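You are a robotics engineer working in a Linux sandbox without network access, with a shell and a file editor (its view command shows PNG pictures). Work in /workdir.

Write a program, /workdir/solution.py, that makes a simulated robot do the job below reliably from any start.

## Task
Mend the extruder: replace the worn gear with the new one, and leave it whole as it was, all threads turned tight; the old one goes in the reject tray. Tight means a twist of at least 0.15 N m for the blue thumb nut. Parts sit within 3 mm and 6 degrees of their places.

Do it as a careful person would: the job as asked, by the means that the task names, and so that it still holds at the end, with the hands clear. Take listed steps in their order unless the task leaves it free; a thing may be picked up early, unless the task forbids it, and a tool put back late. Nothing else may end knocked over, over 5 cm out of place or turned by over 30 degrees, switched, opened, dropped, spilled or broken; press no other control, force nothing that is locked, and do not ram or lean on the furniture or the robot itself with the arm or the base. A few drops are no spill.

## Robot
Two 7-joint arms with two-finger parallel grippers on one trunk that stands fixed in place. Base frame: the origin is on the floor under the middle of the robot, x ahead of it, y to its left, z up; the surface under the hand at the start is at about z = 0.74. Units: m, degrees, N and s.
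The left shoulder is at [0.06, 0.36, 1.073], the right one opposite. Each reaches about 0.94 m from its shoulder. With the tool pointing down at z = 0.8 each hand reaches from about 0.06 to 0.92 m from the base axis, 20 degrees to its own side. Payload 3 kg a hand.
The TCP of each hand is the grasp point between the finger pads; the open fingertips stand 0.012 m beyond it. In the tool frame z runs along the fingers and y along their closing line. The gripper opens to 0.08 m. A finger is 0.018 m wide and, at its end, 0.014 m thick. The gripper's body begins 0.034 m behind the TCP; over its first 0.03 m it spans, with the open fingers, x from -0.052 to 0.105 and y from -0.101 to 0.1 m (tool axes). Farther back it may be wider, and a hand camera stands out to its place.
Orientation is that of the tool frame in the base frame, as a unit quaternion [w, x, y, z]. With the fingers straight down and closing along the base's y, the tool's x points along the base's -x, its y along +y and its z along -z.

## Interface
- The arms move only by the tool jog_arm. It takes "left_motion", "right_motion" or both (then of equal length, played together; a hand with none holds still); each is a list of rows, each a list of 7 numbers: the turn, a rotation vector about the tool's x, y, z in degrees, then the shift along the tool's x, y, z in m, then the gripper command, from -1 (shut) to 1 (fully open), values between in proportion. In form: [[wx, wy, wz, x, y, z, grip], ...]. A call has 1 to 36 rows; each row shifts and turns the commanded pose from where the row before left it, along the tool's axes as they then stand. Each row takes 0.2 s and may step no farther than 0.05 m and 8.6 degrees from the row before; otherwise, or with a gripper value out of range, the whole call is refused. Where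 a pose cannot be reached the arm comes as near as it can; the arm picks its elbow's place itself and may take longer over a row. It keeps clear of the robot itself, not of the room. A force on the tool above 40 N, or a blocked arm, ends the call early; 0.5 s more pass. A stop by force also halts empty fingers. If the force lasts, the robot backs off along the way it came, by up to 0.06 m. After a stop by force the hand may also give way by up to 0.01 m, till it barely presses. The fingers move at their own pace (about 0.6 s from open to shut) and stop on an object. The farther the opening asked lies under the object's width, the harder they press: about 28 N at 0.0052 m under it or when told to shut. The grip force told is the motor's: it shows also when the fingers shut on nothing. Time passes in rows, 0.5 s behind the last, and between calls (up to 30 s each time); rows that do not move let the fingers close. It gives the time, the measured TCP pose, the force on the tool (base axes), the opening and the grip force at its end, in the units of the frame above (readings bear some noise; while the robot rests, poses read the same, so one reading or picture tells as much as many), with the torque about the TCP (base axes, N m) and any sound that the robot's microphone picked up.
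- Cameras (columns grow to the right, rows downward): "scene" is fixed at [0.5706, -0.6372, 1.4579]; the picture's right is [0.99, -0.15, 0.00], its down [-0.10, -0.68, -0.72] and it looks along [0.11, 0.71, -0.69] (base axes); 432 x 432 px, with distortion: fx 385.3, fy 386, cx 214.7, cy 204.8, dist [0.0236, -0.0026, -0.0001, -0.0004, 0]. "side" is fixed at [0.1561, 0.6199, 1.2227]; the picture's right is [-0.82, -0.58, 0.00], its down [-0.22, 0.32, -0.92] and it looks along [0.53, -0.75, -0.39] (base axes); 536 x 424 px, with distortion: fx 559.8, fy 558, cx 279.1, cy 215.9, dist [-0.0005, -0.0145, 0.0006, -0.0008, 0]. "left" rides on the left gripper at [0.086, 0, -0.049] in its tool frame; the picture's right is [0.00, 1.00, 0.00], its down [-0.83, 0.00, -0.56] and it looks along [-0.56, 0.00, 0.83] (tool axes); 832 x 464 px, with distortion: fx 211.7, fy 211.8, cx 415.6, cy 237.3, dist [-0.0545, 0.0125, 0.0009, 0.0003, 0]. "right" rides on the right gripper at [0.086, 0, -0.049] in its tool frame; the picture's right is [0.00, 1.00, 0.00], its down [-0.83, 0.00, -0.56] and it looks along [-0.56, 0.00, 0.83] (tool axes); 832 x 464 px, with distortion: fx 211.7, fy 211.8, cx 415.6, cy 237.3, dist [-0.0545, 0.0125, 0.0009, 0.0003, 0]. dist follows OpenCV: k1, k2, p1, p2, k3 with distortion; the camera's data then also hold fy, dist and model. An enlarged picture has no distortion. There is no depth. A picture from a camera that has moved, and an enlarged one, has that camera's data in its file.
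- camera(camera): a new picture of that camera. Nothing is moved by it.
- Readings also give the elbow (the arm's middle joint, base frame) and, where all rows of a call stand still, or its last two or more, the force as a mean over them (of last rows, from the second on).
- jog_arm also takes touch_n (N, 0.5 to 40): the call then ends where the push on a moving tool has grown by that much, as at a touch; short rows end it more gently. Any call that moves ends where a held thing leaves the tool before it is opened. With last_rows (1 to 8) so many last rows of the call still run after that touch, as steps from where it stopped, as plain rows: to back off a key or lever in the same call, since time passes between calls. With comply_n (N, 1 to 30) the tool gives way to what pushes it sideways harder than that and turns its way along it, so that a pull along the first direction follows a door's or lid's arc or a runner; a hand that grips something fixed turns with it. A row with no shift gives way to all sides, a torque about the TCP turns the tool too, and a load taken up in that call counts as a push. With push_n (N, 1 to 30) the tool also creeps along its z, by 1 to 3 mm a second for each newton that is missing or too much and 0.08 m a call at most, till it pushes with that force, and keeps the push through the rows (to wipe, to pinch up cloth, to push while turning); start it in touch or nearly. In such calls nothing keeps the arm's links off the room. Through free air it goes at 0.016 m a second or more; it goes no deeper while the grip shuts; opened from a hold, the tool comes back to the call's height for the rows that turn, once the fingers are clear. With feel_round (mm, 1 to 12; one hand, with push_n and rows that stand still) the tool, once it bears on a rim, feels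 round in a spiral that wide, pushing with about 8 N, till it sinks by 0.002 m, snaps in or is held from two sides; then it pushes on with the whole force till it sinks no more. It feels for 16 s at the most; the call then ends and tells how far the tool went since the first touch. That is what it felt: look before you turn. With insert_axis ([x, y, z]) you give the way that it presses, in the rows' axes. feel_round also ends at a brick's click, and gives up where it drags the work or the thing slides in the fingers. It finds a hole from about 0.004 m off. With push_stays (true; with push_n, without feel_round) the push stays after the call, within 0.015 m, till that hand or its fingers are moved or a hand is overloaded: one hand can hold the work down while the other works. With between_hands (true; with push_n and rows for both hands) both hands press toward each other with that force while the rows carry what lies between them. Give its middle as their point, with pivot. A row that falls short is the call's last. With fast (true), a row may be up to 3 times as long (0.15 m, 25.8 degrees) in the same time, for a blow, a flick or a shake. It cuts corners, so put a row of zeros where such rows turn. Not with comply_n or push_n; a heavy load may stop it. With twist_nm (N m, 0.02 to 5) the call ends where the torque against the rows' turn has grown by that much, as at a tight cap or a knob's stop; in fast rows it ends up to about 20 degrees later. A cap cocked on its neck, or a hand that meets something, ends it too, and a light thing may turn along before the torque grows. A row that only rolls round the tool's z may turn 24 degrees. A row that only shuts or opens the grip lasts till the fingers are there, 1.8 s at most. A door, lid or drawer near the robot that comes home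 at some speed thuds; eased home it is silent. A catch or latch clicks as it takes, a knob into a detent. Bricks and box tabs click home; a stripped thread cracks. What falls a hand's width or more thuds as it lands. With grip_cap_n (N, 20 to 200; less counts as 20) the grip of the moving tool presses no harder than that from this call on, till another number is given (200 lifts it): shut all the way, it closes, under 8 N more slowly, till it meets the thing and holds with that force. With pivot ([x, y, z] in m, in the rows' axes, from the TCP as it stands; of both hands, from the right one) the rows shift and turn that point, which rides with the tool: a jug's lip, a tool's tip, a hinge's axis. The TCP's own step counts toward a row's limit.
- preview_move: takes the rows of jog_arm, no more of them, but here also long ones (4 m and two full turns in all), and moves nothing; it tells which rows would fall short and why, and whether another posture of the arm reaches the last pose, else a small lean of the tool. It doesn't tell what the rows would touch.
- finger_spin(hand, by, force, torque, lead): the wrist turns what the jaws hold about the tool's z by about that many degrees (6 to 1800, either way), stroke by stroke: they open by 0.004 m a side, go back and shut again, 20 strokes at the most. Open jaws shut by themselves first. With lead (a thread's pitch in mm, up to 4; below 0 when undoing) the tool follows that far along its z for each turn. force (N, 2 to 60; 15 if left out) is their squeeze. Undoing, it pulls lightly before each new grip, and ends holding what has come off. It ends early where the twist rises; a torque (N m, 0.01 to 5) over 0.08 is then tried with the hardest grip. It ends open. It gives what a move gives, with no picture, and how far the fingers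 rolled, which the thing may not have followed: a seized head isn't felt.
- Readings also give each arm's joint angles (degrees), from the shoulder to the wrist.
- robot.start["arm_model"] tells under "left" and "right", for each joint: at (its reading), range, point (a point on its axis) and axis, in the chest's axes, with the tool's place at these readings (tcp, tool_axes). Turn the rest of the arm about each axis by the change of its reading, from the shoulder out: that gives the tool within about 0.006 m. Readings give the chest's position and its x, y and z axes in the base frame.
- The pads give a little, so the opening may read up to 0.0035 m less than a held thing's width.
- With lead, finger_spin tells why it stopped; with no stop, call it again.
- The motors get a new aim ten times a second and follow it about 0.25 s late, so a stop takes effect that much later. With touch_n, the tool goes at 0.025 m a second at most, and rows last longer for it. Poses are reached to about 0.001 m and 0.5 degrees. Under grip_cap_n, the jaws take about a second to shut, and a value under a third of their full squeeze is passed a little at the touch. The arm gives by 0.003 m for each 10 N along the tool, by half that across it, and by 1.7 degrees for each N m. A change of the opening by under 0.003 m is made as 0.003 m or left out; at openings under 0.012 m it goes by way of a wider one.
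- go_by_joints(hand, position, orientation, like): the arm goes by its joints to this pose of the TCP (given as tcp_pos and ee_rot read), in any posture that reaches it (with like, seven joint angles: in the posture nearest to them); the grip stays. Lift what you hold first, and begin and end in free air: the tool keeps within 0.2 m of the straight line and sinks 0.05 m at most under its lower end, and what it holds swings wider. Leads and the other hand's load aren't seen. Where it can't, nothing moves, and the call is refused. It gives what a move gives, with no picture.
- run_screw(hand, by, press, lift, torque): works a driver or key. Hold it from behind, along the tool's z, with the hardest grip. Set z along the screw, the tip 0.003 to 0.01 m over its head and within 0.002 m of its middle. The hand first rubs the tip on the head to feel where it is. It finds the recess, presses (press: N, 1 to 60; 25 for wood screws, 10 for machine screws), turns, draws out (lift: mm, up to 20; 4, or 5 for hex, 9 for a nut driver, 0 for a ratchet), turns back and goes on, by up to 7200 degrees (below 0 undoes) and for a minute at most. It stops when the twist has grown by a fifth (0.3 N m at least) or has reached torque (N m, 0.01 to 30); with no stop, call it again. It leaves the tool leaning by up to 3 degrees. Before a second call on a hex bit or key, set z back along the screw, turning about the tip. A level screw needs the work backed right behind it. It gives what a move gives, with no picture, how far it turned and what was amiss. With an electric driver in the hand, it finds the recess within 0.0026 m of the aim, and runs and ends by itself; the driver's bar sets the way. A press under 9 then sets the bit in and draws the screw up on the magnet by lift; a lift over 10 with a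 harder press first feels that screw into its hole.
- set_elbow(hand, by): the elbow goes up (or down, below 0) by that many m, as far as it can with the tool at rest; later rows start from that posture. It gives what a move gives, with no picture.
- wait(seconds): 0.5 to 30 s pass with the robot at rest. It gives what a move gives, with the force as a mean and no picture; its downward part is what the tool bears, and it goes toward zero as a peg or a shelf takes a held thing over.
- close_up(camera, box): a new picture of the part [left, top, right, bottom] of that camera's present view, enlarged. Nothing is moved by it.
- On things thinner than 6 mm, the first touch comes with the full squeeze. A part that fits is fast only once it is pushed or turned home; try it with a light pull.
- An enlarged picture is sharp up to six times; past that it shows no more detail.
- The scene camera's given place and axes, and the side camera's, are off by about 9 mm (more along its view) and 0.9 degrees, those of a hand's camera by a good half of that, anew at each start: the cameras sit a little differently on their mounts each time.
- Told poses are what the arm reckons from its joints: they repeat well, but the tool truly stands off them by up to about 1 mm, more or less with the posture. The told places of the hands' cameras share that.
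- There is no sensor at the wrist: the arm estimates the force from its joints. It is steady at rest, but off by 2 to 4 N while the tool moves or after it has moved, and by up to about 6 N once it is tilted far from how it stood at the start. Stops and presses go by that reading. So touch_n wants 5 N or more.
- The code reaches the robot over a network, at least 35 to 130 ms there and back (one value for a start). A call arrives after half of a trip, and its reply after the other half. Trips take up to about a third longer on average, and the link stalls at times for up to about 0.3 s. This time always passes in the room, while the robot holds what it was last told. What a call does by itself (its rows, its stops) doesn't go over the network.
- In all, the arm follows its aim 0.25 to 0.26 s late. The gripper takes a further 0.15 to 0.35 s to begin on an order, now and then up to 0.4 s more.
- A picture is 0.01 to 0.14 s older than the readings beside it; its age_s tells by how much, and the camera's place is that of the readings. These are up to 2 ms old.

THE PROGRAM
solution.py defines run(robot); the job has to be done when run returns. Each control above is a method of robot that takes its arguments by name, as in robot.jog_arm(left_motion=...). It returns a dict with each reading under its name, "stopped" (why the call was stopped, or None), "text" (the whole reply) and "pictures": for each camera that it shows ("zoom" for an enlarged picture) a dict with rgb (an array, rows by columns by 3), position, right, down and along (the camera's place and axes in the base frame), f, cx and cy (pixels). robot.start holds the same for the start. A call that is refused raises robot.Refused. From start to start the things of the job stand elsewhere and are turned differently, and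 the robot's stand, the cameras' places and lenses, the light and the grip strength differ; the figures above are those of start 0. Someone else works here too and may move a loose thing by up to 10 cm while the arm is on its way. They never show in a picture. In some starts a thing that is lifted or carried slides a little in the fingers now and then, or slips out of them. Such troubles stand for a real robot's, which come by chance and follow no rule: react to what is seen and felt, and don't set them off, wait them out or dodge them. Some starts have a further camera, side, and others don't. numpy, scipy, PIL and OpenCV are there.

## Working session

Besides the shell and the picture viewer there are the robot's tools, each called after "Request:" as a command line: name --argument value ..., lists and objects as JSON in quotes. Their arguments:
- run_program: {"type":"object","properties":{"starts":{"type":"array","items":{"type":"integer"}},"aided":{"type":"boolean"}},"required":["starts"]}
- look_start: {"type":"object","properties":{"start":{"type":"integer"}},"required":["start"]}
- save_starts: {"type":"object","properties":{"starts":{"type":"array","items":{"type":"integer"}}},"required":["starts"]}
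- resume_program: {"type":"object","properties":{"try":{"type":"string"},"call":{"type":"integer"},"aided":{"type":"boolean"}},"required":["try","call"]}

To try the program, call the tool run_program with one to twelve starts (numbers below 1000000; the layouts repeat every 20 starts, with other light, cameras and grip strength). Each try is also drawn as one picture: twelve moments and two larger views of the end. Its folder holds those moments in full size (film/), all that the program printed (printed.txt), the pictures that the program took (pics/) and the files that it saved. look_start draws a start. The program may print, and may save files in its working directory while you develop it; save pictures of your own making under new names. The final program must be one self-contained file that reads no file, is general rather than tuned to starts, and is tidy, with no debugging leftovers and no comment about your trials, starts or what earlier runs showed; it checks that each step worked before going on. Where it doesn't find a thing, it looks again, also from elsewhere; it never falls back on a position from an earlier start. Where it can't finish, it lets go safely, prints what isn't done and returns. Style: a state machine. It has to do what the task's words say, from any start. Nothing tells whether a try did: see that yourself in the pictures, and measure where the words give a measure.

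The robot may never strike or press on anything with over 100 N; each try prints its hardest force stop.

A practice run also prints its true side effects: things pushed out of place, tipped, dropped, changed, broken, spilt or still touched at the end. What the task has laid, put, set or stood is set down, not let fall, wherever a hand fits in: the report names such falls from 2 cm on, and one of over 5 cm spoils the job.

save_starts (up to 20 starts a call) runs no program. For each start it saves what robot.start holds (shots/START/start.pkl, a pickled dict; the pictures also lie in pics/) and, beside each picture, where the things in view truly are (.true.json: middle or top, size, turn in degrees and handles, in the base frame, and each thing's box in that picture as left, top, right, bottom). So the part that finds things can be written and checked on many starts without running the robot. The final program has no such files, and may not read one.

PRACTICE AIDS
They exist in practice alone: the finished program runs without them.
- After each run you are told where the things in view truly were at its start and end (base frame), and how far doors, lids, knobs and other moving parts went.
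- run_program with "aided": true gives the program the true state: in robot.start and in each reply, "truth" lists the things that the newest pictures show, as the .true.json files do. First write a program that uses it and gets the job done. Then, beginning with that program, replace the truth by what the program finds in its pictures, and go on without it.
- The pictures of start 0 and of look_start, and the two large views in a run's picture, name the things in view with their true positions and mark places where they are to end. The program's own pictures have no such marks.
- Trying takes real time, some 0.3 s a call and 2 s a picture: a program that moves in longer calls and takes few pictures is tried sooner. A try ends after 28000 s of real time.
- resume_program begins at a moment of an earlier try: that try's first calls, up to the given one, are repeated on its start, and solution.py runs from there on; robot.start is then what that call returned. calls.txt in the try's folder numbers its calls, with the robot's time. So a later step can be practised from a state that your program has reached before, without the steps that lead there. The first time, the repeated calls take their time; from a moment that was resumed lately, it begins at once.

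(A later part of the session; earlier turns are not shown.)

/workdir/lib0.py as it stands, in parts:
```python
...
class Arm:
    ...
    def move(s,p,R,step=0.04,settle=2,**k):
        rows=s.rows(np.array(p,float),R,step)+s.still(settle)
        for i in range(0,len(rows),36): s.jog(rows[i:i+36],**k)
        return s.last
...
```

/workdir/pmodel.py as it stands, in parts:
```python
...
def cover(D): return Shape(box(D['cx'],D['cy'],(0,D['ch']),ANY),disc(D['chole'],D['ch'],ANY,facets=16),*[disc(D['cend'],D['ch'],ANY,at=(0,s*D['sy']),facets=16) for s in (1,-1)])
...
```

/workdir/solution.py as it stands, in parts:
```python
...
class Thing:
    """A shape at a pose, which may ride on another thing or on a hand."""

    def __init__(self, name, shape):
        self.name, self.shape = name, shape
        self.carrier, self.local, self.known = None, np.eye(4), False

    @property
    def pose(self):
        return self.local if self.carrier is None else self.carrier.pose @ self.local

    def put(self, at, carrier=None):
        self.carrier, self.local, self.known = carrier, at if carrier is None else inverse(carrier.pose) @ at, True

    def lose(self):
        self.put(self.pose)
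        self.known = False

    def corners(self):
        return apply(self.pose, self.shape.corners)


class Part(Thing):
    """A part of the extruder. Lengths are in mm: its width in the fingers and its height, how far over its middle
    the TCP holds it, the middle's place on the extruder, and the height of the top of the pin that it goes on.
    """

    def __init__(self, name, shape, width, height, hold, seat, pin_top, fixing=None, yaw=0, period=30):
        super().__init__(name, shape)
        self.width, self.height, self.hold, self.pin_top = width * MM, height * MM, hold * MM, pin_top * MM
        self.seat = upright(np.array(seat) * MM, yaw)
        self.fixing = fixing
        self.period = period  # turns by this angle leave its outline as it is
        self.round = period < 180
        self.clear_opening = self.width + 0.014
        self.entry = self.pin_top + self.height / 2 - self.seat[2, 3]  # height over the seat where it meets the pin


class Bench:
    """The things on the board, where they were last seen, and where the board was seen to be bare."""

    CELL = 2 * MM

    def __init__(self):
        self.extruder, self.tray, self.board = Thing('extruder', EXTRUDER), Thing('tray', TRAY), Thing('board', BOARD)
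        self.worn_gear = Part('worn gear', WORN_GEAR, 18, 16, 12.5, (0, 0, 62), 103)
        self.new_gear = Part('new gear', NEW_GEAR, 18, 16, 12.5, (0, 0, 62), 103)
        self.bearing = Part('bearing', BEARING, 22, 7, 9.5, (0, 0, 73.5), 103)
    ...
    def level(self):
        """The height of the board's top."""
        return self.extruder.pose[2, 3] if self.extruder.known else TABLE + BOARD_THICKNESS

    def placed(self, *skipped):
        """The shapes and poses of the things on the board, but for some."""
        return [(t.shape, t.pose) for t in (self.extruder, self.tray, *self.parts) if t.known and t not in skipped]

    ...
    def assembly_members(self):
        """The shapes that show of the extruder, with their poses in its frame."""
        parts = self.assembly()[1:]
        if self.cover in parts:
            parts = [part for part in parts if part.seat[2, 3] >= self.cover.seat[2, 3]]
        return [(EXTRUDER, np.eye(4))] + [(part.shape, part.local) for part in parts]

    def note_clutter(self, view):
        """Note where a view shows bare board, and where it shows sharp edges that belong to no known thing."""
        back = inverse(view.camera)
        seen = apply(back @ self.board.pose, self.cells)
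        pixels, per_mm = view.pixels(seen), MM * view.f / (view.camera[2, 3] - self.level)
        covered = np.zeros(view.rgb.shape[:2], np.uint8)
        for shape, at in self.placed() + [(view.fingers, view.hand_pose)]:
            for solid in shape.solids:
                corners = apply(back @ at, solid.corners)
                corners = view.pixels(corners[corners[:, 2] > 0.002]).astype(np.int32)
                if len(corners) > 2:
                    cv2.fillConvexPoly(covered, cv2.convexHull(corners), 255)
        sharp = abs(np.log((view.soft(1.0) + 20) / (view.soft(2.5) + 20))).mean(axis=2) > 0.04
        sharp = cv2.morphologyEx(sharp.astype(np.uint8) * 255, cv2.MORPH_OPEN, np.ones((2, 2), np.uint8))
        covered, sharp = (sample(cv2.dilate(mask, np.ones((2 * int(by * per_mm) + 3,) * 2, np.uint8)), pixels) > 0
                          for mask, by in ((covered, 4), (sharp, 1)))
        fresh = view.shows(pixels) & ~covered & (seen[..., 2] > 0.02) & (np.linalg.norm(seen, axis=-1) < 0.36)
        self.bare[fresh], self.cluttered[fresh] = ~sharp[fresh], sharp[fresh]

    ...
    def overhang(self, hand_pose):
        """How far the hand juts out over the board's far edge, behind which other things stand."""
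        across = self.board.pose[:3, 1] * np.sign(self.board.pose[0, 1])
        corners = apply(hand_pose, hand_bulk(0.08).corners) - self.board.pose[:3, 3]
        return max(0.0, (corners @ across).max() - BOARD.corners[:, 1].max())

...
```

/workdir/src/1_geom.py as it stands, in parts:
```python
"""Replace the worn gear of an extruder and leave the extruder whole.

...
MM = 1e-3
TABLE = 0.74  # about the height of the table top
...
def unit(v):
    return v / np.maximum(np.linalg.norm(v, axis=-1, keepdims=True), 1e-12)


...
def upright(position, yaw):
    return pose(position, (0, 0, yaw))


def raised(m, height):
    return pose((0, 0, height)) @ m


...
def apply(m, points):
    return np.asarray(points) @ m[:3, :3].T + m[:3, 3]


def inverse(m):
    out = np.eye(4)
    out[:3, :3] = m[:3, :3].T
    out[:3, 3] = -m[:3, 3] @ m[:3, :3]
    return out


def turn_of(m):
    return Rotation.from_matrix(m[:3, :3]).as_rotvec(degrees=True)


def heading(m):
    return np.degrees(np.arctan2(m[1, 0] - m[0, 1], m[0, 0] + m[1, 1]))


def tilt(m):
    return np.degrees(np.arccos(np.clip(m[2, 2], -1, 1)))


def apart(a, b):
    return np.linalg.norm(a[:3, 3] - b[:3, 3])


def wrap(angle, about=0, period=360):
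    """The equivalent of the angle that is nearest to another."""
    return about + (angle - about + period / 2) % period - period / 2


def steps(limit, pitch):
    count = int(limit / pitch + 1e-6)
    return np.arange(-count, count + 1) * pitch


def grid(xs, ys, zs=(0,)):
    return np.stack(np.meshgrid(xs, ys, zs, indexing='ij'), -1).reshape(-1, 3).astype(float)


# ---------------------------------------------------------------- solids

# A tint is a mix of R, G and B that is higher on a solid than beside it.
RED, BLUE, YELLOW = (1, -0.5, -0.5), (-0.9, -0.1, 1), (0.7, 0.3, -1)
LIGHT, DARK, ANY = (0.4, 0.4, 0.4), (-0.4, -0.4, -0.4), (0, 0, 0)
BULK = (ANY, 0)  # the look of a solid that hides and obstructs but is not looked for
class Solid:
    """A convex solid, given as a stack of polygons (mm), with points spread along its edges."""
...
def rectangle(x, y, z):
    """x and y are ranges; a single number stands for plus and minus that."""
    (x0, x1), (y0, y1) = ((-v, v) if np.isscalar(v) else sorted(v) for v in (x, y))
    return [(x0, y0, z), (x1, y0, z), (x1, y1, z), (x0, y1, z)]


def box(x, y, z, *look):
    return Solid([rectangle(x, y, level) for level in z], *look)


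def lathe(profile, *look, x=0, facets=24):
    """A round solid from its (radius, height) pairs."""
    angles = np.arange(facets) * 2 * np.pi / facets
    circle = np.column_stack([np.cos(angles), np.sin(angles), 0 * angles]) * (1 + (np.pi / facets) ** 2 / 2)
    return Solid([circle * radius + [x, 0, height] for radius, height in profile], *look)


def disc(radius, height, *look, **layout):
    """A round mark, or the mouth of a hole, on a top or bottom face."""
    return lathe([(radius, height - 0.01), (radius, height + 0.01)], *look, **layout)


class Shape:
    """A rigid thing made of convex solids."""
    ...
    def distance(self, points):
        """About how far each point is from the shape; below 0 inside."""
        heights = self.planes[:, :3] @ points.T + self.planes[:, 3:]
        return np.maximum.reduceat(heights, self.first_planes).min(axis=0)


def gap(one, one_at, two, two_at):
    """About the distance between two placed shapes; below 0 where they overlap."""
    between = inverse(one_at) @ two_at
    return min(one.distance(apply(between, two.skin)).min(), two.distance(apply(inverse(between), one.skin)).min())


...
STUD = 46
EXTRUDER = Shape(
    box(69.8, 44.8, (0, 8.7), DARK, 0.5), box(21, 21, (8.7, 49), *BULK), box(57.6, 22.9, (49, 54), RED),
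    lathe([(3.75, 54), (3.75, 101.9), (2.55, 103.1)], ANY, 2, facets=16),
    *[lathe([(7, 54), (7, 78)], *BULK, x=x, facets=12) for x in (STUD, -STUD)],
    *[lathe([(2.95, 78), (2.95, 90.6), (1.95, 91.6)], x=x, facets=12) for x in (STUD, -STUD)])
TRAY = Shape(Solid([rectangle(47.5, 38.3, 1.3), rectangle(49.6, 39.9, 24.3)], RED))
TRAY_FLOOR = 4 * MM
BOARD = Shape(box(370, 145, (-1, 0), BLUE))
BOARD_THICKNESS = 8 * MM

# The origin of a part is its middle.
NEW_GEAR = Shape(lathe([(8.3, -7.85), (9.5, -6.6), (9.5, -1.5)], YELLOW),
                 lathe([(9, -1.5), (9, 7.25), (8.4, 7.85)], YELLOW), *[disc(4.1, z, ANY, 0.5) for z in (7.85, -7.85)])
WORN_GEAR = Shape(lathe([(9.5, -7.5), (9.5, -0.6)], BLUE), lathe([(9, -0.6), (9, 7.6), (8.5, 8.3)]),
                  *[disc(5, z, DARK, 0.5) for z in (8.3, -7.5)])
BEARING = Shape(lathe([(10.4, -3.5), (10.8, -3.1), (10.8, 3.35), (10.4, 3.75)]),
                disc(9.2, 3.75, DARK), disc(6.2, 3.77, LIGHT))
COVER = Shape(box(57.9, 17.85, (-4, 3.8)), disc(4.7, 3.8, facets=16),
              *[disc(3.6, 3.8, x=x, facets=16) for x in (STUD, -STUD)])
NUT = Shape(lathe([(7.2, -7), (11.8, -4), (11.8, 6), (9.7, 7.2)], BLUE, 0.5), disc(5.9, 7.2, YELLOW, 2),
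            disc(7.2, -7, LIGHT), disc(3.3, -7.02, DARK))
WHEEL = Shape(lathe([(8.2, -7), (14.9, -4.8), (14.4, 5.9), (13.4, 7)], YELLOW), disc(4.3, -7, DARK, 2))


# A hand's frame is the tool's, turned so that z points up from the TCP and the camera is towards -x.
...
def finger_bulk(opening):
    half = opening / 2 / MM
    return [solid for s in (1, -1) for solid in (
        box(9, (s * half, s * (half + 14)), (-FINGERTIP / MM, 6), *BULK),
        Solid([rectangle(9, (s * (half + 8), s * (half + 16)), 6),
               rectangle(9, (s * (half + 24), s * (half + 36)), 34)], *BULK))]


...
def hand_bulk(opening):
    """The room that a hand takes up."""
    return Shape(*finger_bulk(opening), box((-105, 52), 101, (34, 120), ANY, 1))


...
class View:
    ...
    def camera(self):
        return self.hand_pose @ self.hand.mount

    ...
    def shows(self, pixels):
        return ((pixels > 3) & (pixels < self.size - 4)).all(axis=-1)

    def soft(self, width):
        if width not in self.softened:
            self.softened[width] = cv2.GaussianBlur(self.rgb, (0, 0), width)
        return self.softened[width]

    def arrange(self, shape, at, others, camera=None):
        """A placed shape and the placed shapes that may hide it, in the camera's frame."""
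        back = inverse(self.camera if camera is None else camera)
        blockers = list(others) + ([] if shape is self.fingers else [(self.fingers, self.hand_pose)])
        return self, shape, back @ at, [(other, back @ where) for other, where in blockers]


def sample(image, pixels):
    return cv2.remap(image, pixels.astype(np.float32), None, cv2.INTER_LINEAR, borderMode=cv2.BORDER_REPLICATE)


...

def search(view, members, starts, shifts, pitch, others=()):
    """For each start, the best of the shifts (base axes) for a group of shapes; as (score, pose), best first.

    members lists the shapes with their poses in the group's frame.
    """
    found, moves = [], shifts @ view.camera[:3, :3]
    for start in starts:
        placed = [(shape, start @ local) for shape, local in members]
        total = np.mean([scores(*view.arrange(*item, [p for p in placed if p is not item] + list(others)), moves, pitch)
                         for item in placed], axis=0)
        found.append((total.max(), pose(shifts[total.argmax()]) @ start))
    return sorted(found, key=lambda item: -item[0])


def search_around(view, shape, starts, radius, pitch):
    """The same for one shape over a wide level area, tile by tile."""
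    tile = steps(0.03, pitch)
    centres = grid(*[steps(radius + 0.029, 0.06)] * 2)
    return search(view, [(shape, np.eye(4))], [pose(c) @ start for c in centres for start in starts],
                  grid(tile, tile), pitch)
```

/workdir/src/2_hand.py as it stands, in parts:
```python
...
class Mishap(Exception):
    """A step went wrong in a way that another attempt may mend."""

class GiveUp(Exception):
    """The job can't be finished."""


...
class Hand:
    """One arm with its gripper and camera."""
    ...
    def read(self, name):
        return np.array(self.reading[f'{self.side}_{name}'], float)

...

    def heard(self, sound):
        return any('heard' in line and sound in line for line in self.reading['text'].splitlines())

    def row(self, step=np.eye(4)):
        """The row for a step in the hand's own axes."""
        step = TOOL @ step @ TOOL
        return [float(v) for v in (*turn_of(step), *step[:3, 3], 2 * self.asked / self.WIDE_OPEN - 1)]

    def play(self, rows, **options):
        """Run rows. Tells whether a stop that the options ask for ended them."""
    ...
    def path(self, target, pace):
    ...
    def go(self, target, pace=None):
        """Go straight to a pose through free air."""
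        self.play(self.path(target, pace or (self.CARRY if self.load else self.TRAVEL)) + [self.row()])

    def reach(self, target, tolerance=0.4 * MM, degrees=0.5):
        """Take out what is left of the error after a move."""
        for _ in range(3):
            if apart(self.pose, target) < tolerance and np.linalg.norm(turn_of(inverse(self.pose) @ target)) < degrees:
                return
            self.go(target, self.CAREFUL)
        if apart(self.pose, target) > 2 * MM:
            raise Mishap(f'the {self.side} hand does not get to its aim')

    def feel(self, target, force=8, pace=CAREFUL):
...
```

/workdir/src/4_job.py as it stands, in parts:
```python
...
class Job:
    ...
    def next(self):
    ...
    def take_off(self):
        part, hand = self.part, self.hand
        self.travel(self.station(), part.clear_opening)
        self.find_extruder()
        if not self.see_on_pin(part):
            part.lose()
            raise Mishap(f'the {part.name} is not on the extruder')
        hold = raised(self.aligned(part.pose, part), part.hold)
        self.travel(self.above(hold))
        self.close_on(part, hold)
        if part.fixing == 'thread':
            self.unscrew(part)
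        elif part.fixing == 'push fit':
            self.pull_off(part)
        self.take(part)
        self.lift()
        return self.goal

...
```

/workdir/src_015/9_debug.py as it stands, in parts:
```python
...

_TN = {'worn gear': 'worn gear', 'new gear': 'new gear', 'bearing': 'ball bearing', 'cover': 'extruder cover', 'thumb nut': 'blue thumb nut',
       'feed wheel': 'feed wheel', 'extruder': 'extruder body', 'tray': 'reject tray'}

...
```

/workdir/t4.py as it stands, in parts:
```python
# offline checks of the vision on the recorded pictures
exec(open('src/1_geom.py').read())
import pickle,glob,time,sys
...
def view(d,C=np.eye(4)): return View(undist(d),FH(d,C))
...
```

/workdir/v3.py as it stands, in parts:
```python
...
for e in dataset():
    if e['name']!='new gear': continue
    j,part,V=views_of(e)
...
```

```bash
cd /workdir && python3 - <<'E'
def sub(f,a,b,n=1):
    s=open(f).read(); assert s.count(a)==n,(f,a,s.count(a)); open(f,'w').write(s.replace(a,b))
f='src/1_geom.py'
sub(f,'''def apart(a, b):
''','''def pitch_of(m):
    """The part of the tilt that is about the y axis."""
    return np.degrees(np.arctan2(m[0, 2], m[2, 2]))


def leaned(m, angle):
    return m @ pose(turn=(0, angle, 0))


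def apart(a, b):
''')
sub(f,'''def grid(xs, ys, zs=(0,)):
    return np.stack(np.meshgrid(xs, ys, zs, indexing='ij'), -1).reshape(-1, 3).astype(float)
''','''def grid(xs, ys, zs=(0,)):
    return np.stack(np.meshgrid(xs, ys, zs, indexing='ij'), -1).reshape(-1, 3).astype(float)


def square(limit, pitch):
    """Level shifts of up to a limit, pitch apart."""
    return grid(steps(limit, pitch), steps(limit, pitch))
''')
sub(f,'''        return np.maximum.reduceat(heights, self.first_planes).min(axis=0)

''','''        return np.maximum.reduceat(heights, self.first_planes).min(axis=0)

    def bottom(self, at):
        """The height of the lowest point of the shape at a pose."""
        return apply(at, self.corners)[:, 2].min()

''')
sub(f,'''TRAY = Shape(Solid([rectangle(47.5, 38.3, 1.3), rectangle(49.6, 39.9, 24.3)], RED))
TRAY_FLOOR = 4 * MM
BOARD = Shape(box(370, 145, (-1, 0), BLUE))
BOARD_THICKNESS = 8 * MM
''','''PLATE_TOP, COVER_TOP = 54 * MM, 86 * MM
TRAY_FLOOR, BOARD_THICKNESS = 4 * MM, 8 * MM
TRAY = Shape(box(47.5, 38.3, (0, TRAY_FLOOR / MM), *BULK),
             *[box((s * 45.5, s * 49.6), 39.9, (0, 24.3), ANY) for s in (1, -1)],
             *[box(49.6, (s * 36, s * 39.9), (0, 24.3), ANY) for s in (1, -1)])
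TRAY_OUTLINE = Shape(Solid([rectangle(47.5, 38.3, 1.3), rectangle(49.6, 39.9, 24.3)], RED))
BOARD = Shape(box(370, 145, (-BOARD_THICKNESS / MM, 0), *BULK))
BOARD_OUTLINE = Shape(box(370, 145, (-1, 0), BLUE))
''')
sub(f,'''WHEEL = Shape(lathe([(8.2, -7), (14.9, -4.8), (14.4, 5.9), (13.4, 7)], YELLOW), disc(4.3, -7, DARK, 2))

''','''WHEEL = Shape(lathe([(8.2, -7), (14.9, -4.8), (14.4, 5.9), (13.4, 7)], YELLOW), disc(4.3, -7, DARK, 2))
UPSIDE_DOWN = pose(turn=(0, 180, 0))
''')
sub(f,'''    """The room that a hand takes up."""
    return Shape(*finger_bulk(opening), box((-105, 52), 101, (34, 120), ANY, 1))
''','''    """The room that a hand and its wrist take up."""
    return Shape(*finger_bulk(opening), box((-105, 52), 101, (34, 120)), box((-60, 52), 60, (120, 270)))
''')
sub(f,'''    def arrange(self, shape, at, others, camera=None):
''','''    def colours(self, points):
        """The colours at points of the base frame."""
        return sample(self.soft(0.75), self.pixels(apply(inverse(self.camera), points))[None])[0]

    def ripple(self, at, radius, height):
        """How much the brightness varies from tooth to gap on the near side of a ring round a part."""
        eye = apply(inverse(at), self.camera[:3, 3])
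        angles = np.arctan2(eye[1], eye[0]) + np.radians(steps(60, 1.5))
        ring = np.column_stack([radius * np.cos(angles), radius * np.sin(angles), height + 0 * angles])
        levels = np.log(self.colours(apply(at, ring)).sum(axis=1) + 30)
        return np.median(abs(levels[10:] - 2 * levels[5:-5] + levels[:-10]))

    def arrange(self, shape, at, others, camera=None):
''')
sub(f,'''def search(view, members, starts, shifts, pitch, others=()):
    """For each start, the best of the shifts (base axes) for a group of shapes; as (score, pose), best first.

    members lists the shapes with their poses in the group's frame.
    """
    found, moves = [], shifts @ view.camera[:3, :3]
''','''def search(view, members, starts, shifts, pitch, others=()):
    """For each start, the best of the shifts (base axes); as (score, pose), best first.

    members is a shape, or lists shapes with their poses in a common frame.
    """
    members = [(members, np.eye(4))] if isinstance(members, Shape) else members
    found, moves = [], shifts @ view.camera[:3, :3]
''')
sub(f,'''    """The same for one shape over a wide level area, tile by tile."""
    tile = steps(0.03, pitch)
    centres = grid(*[steps(radius + 0.029, 0.06)] * 2)
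    return search(view, [(shape, np.eye(4))], [pose(c) @ start for c in centres for start in starts],
                  grid(tile, tile), pitch)''','''    """The same over a wide level area, tile by tile."""
    tiles = [pose(centre) @ start for centre in square(radius + 0.029, 0.06) for start in starts]
    return search(view, shape, tiles, square(0.03, pitch), pitch)''')

f='src/2_hand.py'
sub(f,'''class GiveUp(Exception):''','''class OutOfReach(Mishap):
    """The arm does not get to a pose."""


class GiveUp(Exception):''')
sub(f,'''        self.play(self.path(target, pace or (self.CARRY if self.load else self.TRAVEL)) + [self.row()])

    def reach(self, target, tolerance=0.4 * MM, degrees=0.5):
        """Take out what is left of the error after a move."""
        for _ in range(3):
            if apart(self.pose, target) < tolerance and np.linalg.norm(turn_of(inverse(self.pose) @ target)) < degrees:
                return
            self.go(target, self.CAREFUL)
        if apart(self.pose, target) > 2 * MM:
            raise Mishap(f'the {self.side} hand does not get to its aim')
''','''        pace = pace or (self.CARRY if self.load else self.TRAVEL)
        for slowing in (1, 2, 4):
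            self.play(self.path(target, pace / slowing) + [self.row()])
            if self.is_at(target, 6 * MM, 4):
                return
        raise OutOfReach(f'the {self.side} hand does not get to its aim')

    def reach(self, target, tolerance=0.4 * MM, degrees=0.5):
        """Take out what is left of the error after a move."""
        for _ in range(3):
            if self.is_at(target, tolerance, degrees):
                return
            self.go(target, self.CAREFUL)
        if not self.is_at(target, 2 * MM, 2):
            raise OutOfReach(f'the {self.side} hand does not get to its aim')
''')
sub(f,'''    def heard(self, sound):''','''    def is_at(self, target, tolerance, degrees):
        return is_near(self.pose, target, tolerance, degrees)

    def within_reach(self, at):
        """The nearest pose to this one at which the arm is neither stretched nor folded."""
        out = (at[:3, 3] - self.shoulder) * [1, 1, 0]
        return pose(unit(out) * np.clip(np.linalg.norm(out), 0.34, 0.76) - out) @ at

    def heard(self, sound):''')
sub('src/1_geom.py','''def wrap(angle, about=0''','''def is_near(a, b, distance, degrees):
    return apart(a, b) < distance and np.linalg.norm(turn_of(inverse(a) @ b)) < degrees


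def wrap(angle, about=0''')
E
cat > src/3_bench.py <<'E'


# ---------------------------------------------------------------- what is known about the bench

class Thing:
    """A shape at a pose, which may ride on another thing or on a hand."""

    def __init__(self, name, shape):
        self.name, self.shape = name, shape
        self.carrier, self.local, self.known = None, np.eye(4), False

    @property
    def pose(self):
        return self.local if self.carrier is None else self.carrier.pose @ self.local

    @property
    def position(self):
        return self.pose[:3, 3]

    def put(self, at, carrier=None):
        self.carrier, self.local, self.known = carrier, at if carrier is None else inverse(carrier.pose) @ at, True

    def lose(self):
        self.put(self.pose)
        self.known = False

    def corners(self):
        return apply(self.pose, self.shape.corners)


class Part(Thing):
    """A part of the extruder. Lengths are in mm: its width in the fingers and its height, how far over its middle
    the TCP holds it, the middle's place on the extruder, and the height of the top of the pin that it goes on.
    """

    def __init__(self, name, shape, width, height, hold, seat, pin_top, fixing=None, yaw=0, period=30, flat=False):
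        super().__init__(name, shape)
        self.width, self.height, self.hold = width * MM, height * MM, hold * MM
        self.seat = upright(np.array(seat) * MM, yaw)
        self.entry = (pin_top + height / 2 - seat[2]) * MM  # the height over the seat at which it meets the pin
        self.fixing = fixing
        self.period = period  # turns by this angle leave its outline as it is
        self.round = period < 180
        self.flat = flat  # it is the same either way up, and does not stay on its edge
        self.clear_opening = self.width + 0.014
        self.room = hand_bulk(self.clear_opening)  # what the hand takes up as it comes for the part

    def ways_to_lie(self):
        if not self.round:
            return [upright((0, 0, 0), yaw) for yaw in range(0, 180, 6)]
        toppled = [UPSIDE_DOWN] + [leaned(upright((0, 0, 0), yaw), 90) for yaw in range(0, 360, 45)]
        return [np.eye(4)] + ([] if self.flat else toppled)

    def resting(self, at, floor):
        """The pose moved up or down till the part rests on a floor."""
        return raised(at, floor - self.shape.bottom(at))

    def release_pose(self, local, point, yaw, lean):
        """The hand's pose at a yaw and a lean that has the part over a point, and it or the hand down at its level."""
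        hold = leaned(upright((0, 0, 0), yaw), lean)
        bottom = min(self.shape.bottom(hold @ local), self.room.bottom(hold))
        return pose(point - [*(hold @ local)[:2, 3], bottom]) @ hold


class Bench:
    """The things on the board, where they were last seen, and where the board was seen to be bare."""

    CELL = 2 * MM

    def __init__(self):
        self.extruder, self.tray, self.board = Thing('extruder', EXTRUDER), Thing('tray', TRAY), Thing('board', BOARD)
        self.worn_gear = Part('worn gear', WORN_GEAR, 18, 16, 12.5, (0, 0, 62), 103)
        self.new_gear = Part('new gear', NEW_GEAR, 18, 16, 12.5, (0, 0, 62), 103)
        self.bearing = Part('bearing', BEARING, 22, 7, 9.5, (0, 0, 73.5), 103, flat=True)
        self.cover = Part('cover', COVER, 36, 8, 9, (0, 0, 82), 103, period=180, flat=True)
        self.nuts = [Part('thumb nut', NUT, 24, 14, 7.5, (x, 0, 93), 91.3, 'thread') for x in (-STUD, STUD)]
        self.wheel = Part('feed wheel', WHEEL, 30, 14, 6, (0, 0, 100), 103, 'push fit', yaw=15)
        self.fitted = [self.worn_gear, self.bearing, self.cover, *self.nuts, self.wheel]
        for part in self.fitted:
            part.put(part.seat, self.extruder)
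        self.parts = self.fitted + [self.new_gear]
        xs, ys = (steps(half, self.CELL) for half in BOARD.corners.max(axis=0)[:2])
        self.cells = grid(xs, ys).reshape(len(xs), len(ys), 3)
        self.bare = np.zeros(self.cells.shape[:2], bool)
        self.cluttered = self.bare.copy()

    @property
    def level(self):
        """The height of the board's top."""
        return self.extruder.position[2] if self.extruder.known else TABLE + BOARD_THICKNESS

    def placed(self, *skipped):
        """The shapes and poses of the things on the board, but for some."""
        return [(t.shape, t.pose) for t in (self.extruder, self.tray, *self.parts) if t.known and t not in skipped]

    def assembly(self):
        return [self.extruder] + [part for part in self.parts if part.known and part.carrier is self.extruder]

    def assembly_members(self):
        """The shapes that show of the extruder, with their poses in its frame."""
        parts = self.assembly()[1:]
        if self.cover in parts:
            parts = [part for part in parts if part.seat[2, 3] >= self.cover.seat[2, 3]]
        return [(EXTRUDER, np.eye(4))] + [(part.shape, part.local) for part in parts]

    def is_in_tray(self, part):
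        offset = apply(inverse(self.tray.pose), part.position)
        return part.known and part.carrier is None and (abs(offset) < TRAY.corners.max(axis=0)).all()

    def settled(self, part, at):
        """The nearest pose in which a loose part lies steadily on the level face under it."""
        plumb = at[:3, 3] - np.outer(np.arange(0, 0.1, 0.5 * MM), (0, 0, 1))
        floor = self.level - BOARD_THICKNESS
        for shape, where in self.placed(part) + [(BOARD, self.board.pose)]:
            floor = plumb[shape.distance(apply(inverse(where), plumb)) < 0.25 * MM, 2].max(initial=floor)
        angle = 0 if part.flat else 90 * round(tilt(at) / 90)
        yaw = np.degrees(np.arctan2(at[1, 2], at[0, 2])) if angle == 90 else heading(at)
        return part.resting(leaned(upright(at[:3, 3], yaw), angle), floor)

    def note_clutter(self, view):
        """Note where a view shows bare board, and where it shows sharp edges that belong to no known thing."""
        back = inverse(view.camera)
        seen = apply(back @ self.board.pose, self.cells)
        pixels, per_mm = view.pixels(seen), MM * view.f / (view.camera[2, 3] - self.level)
        covered = np.zeros(view.rgb.shape[:2], np.uint8)
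        for shape, at in self.placed() + [(view.fingers, view.hand_pose)]:
            for solid in shape.solids:
                corners = apply(back @ at, solid.corners)
                corners = view.pixels(corners[corners[:, 2] > 0.002]).astype(np.int32)
                if len(corners) > 2:
                    cv2.fillConvexPoly(covered, cv2.convexHull(corners), 255)
        sharp = abs(np.log((view.soft(1.0) + 20) / (view.soft(2.5) + 20))).mean(axis=2) > 0.04
        sharp = cv2.morphologyEx(sharp.astype(np.uint8) * 255, cv2.MORPH_OPEN, np.ones((2, 2), np.uint8))
        covered, sharp = (sample(cv2.dilate(mask, np.ones((2 * int(by * per_mm) + 3,) * 2, np.uint8)), pixels) > 0
                          for mask, by in ((covered, 4), (sharp, 1)))
        fresh = view.shows(pixels) & ~covered & (seen[..., 2] > 0.02) & (np.linalg.norm(seen, axis=-1) < 0.36)
        self.bare[fresh], self.cluttered[fresh] = ~sharp[fresh], sharp[fresh]

    def under(self, shape, at, margin):
        """The board's cells that a placed shape stands on or comes low over."""
        points = apply(inverse(at) @ self.board.pose, self.cells + [0, 0, 6 * MM])
        near = np.linalg.norm(points, axis=-1) < np.linalg.norm(shape.corners, axis=1).max() + 2 * margin
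        near[near] = shape.distance(points[near]) < margin
        return near

    def footprint(self, part, at, hold, margin):
        """The board's cells that a part at a pose and the hand round it need."""
        return self.under(part.shape, at, margin) | self.under(part.room, hold, margin)

    def clearance(self, part, hold):
        """How near the hand comes to a known thing on its way down to hold a part."""
        near = [(shape, at) for shape, at in self.placed(part) if apart(at, hold) < 0.35]
        return min([1] + [gap(part.room, raised(hold, lift), *item) for item in near for lift in (0, 0.02, 0.04)])

    def overhang(self, hand_pose):
        """How far the hand juts out over the board's far edge, behind which other things stand."""
        across = self.board.pose[:3, 1] * np.sign(self.board.pose[0, 1])
        corners = apply(hand_pose, hand_bulk(Hand.WIDE_OPEN).corners) - self.board.position
        return max(0.0, (corners @ across).max() - BOARD.corners[:, 1].max())

    def has_room(self, part, hold, margin):
        """Whether the held part and the hand have bare board at this pose of the hand."""
        needed = self.footprint(part, hold @ part.local, hold, margin)
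        return self.bare[needed].all() and self.clearance(part, hold) > margin

    def parking_pose(self, part, hand):
        """The hand's pose for setting the held part down near the extruder, as upright as the hand can lean it.

        Where the board allows it, this leaves room to take up the other parts and to set the cover down.
        """
        taken = ~self.bare
        for other in self.parts:
            if other.known and other.carrier is None:
                taken |= self.footprint(other, other.pose, raised(other.pose, other.hold), 0.005)
        if self.cover.carrier is self.extruder:
            local = pose((0, 0, -self.cover.hold))
            reserved = self.pose_among(taken, self.cover, local, 0, hand, farthest=True)
            if reserved is not None:
                taken |= self.footprint(self.cover, reserved @ local, reserved, 0.005)
        lean = np.clip(-pitch_of(part.local), *RELEASE_LEANS)
        poses = (self.pose_among(cells, part, part.local, share * lean, hand)
                 for share in (1, 0.7, 0) for cells in (taken, ~self.bare))
        return next((hold for hold in poses if hold is not None), None)

    def pose_among(self, taken, part, local, lean, hand, farthest=False):
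        """The hand's pose for setting a part down on its own side of the extruder, clear of the taken cells."""
        yaw = wrap(heading(self.board.pose), hand.home_yaw, 180) + heading(part.seat)
        middle = part.release_pose(local, self.board.position, yaw, lean)
        needed = self.footprint(part, middle @ local, middle, 0.007).astype(np.float32)
        rim = min(taken.shape) // 2
        crowded = cv2.filter2D(np.pad(taken, rim, constant_values=True).astype(np.float32), -1, needed)
        spots = apply(self.board.pose, self.cells[::3, ::3][crowded[rim:-rim:3, rim:-rim:3] < 0.5])
        x, y, _ = (spots - self.extruder.position).T
        cramped = np.maximum(0, 0.44 - np.linalg.norm((spots - hand.shoulder)[:, :2], axis=1))
        for i in np.argsort((-1 if farthest else 1) * abs(y) + 0.2 * abs(x) + cramped):
            hold = pose(spots[i] - self.board.position) @ middle
            if y[i] * np.sign(hand.shoulder[1]) > 0.125 and self.overhang(hold) < 0.02 \
                    and self.clearance(part, hold) > 0.01:
                return hold
        return None
E
```

```text
(no output)
```

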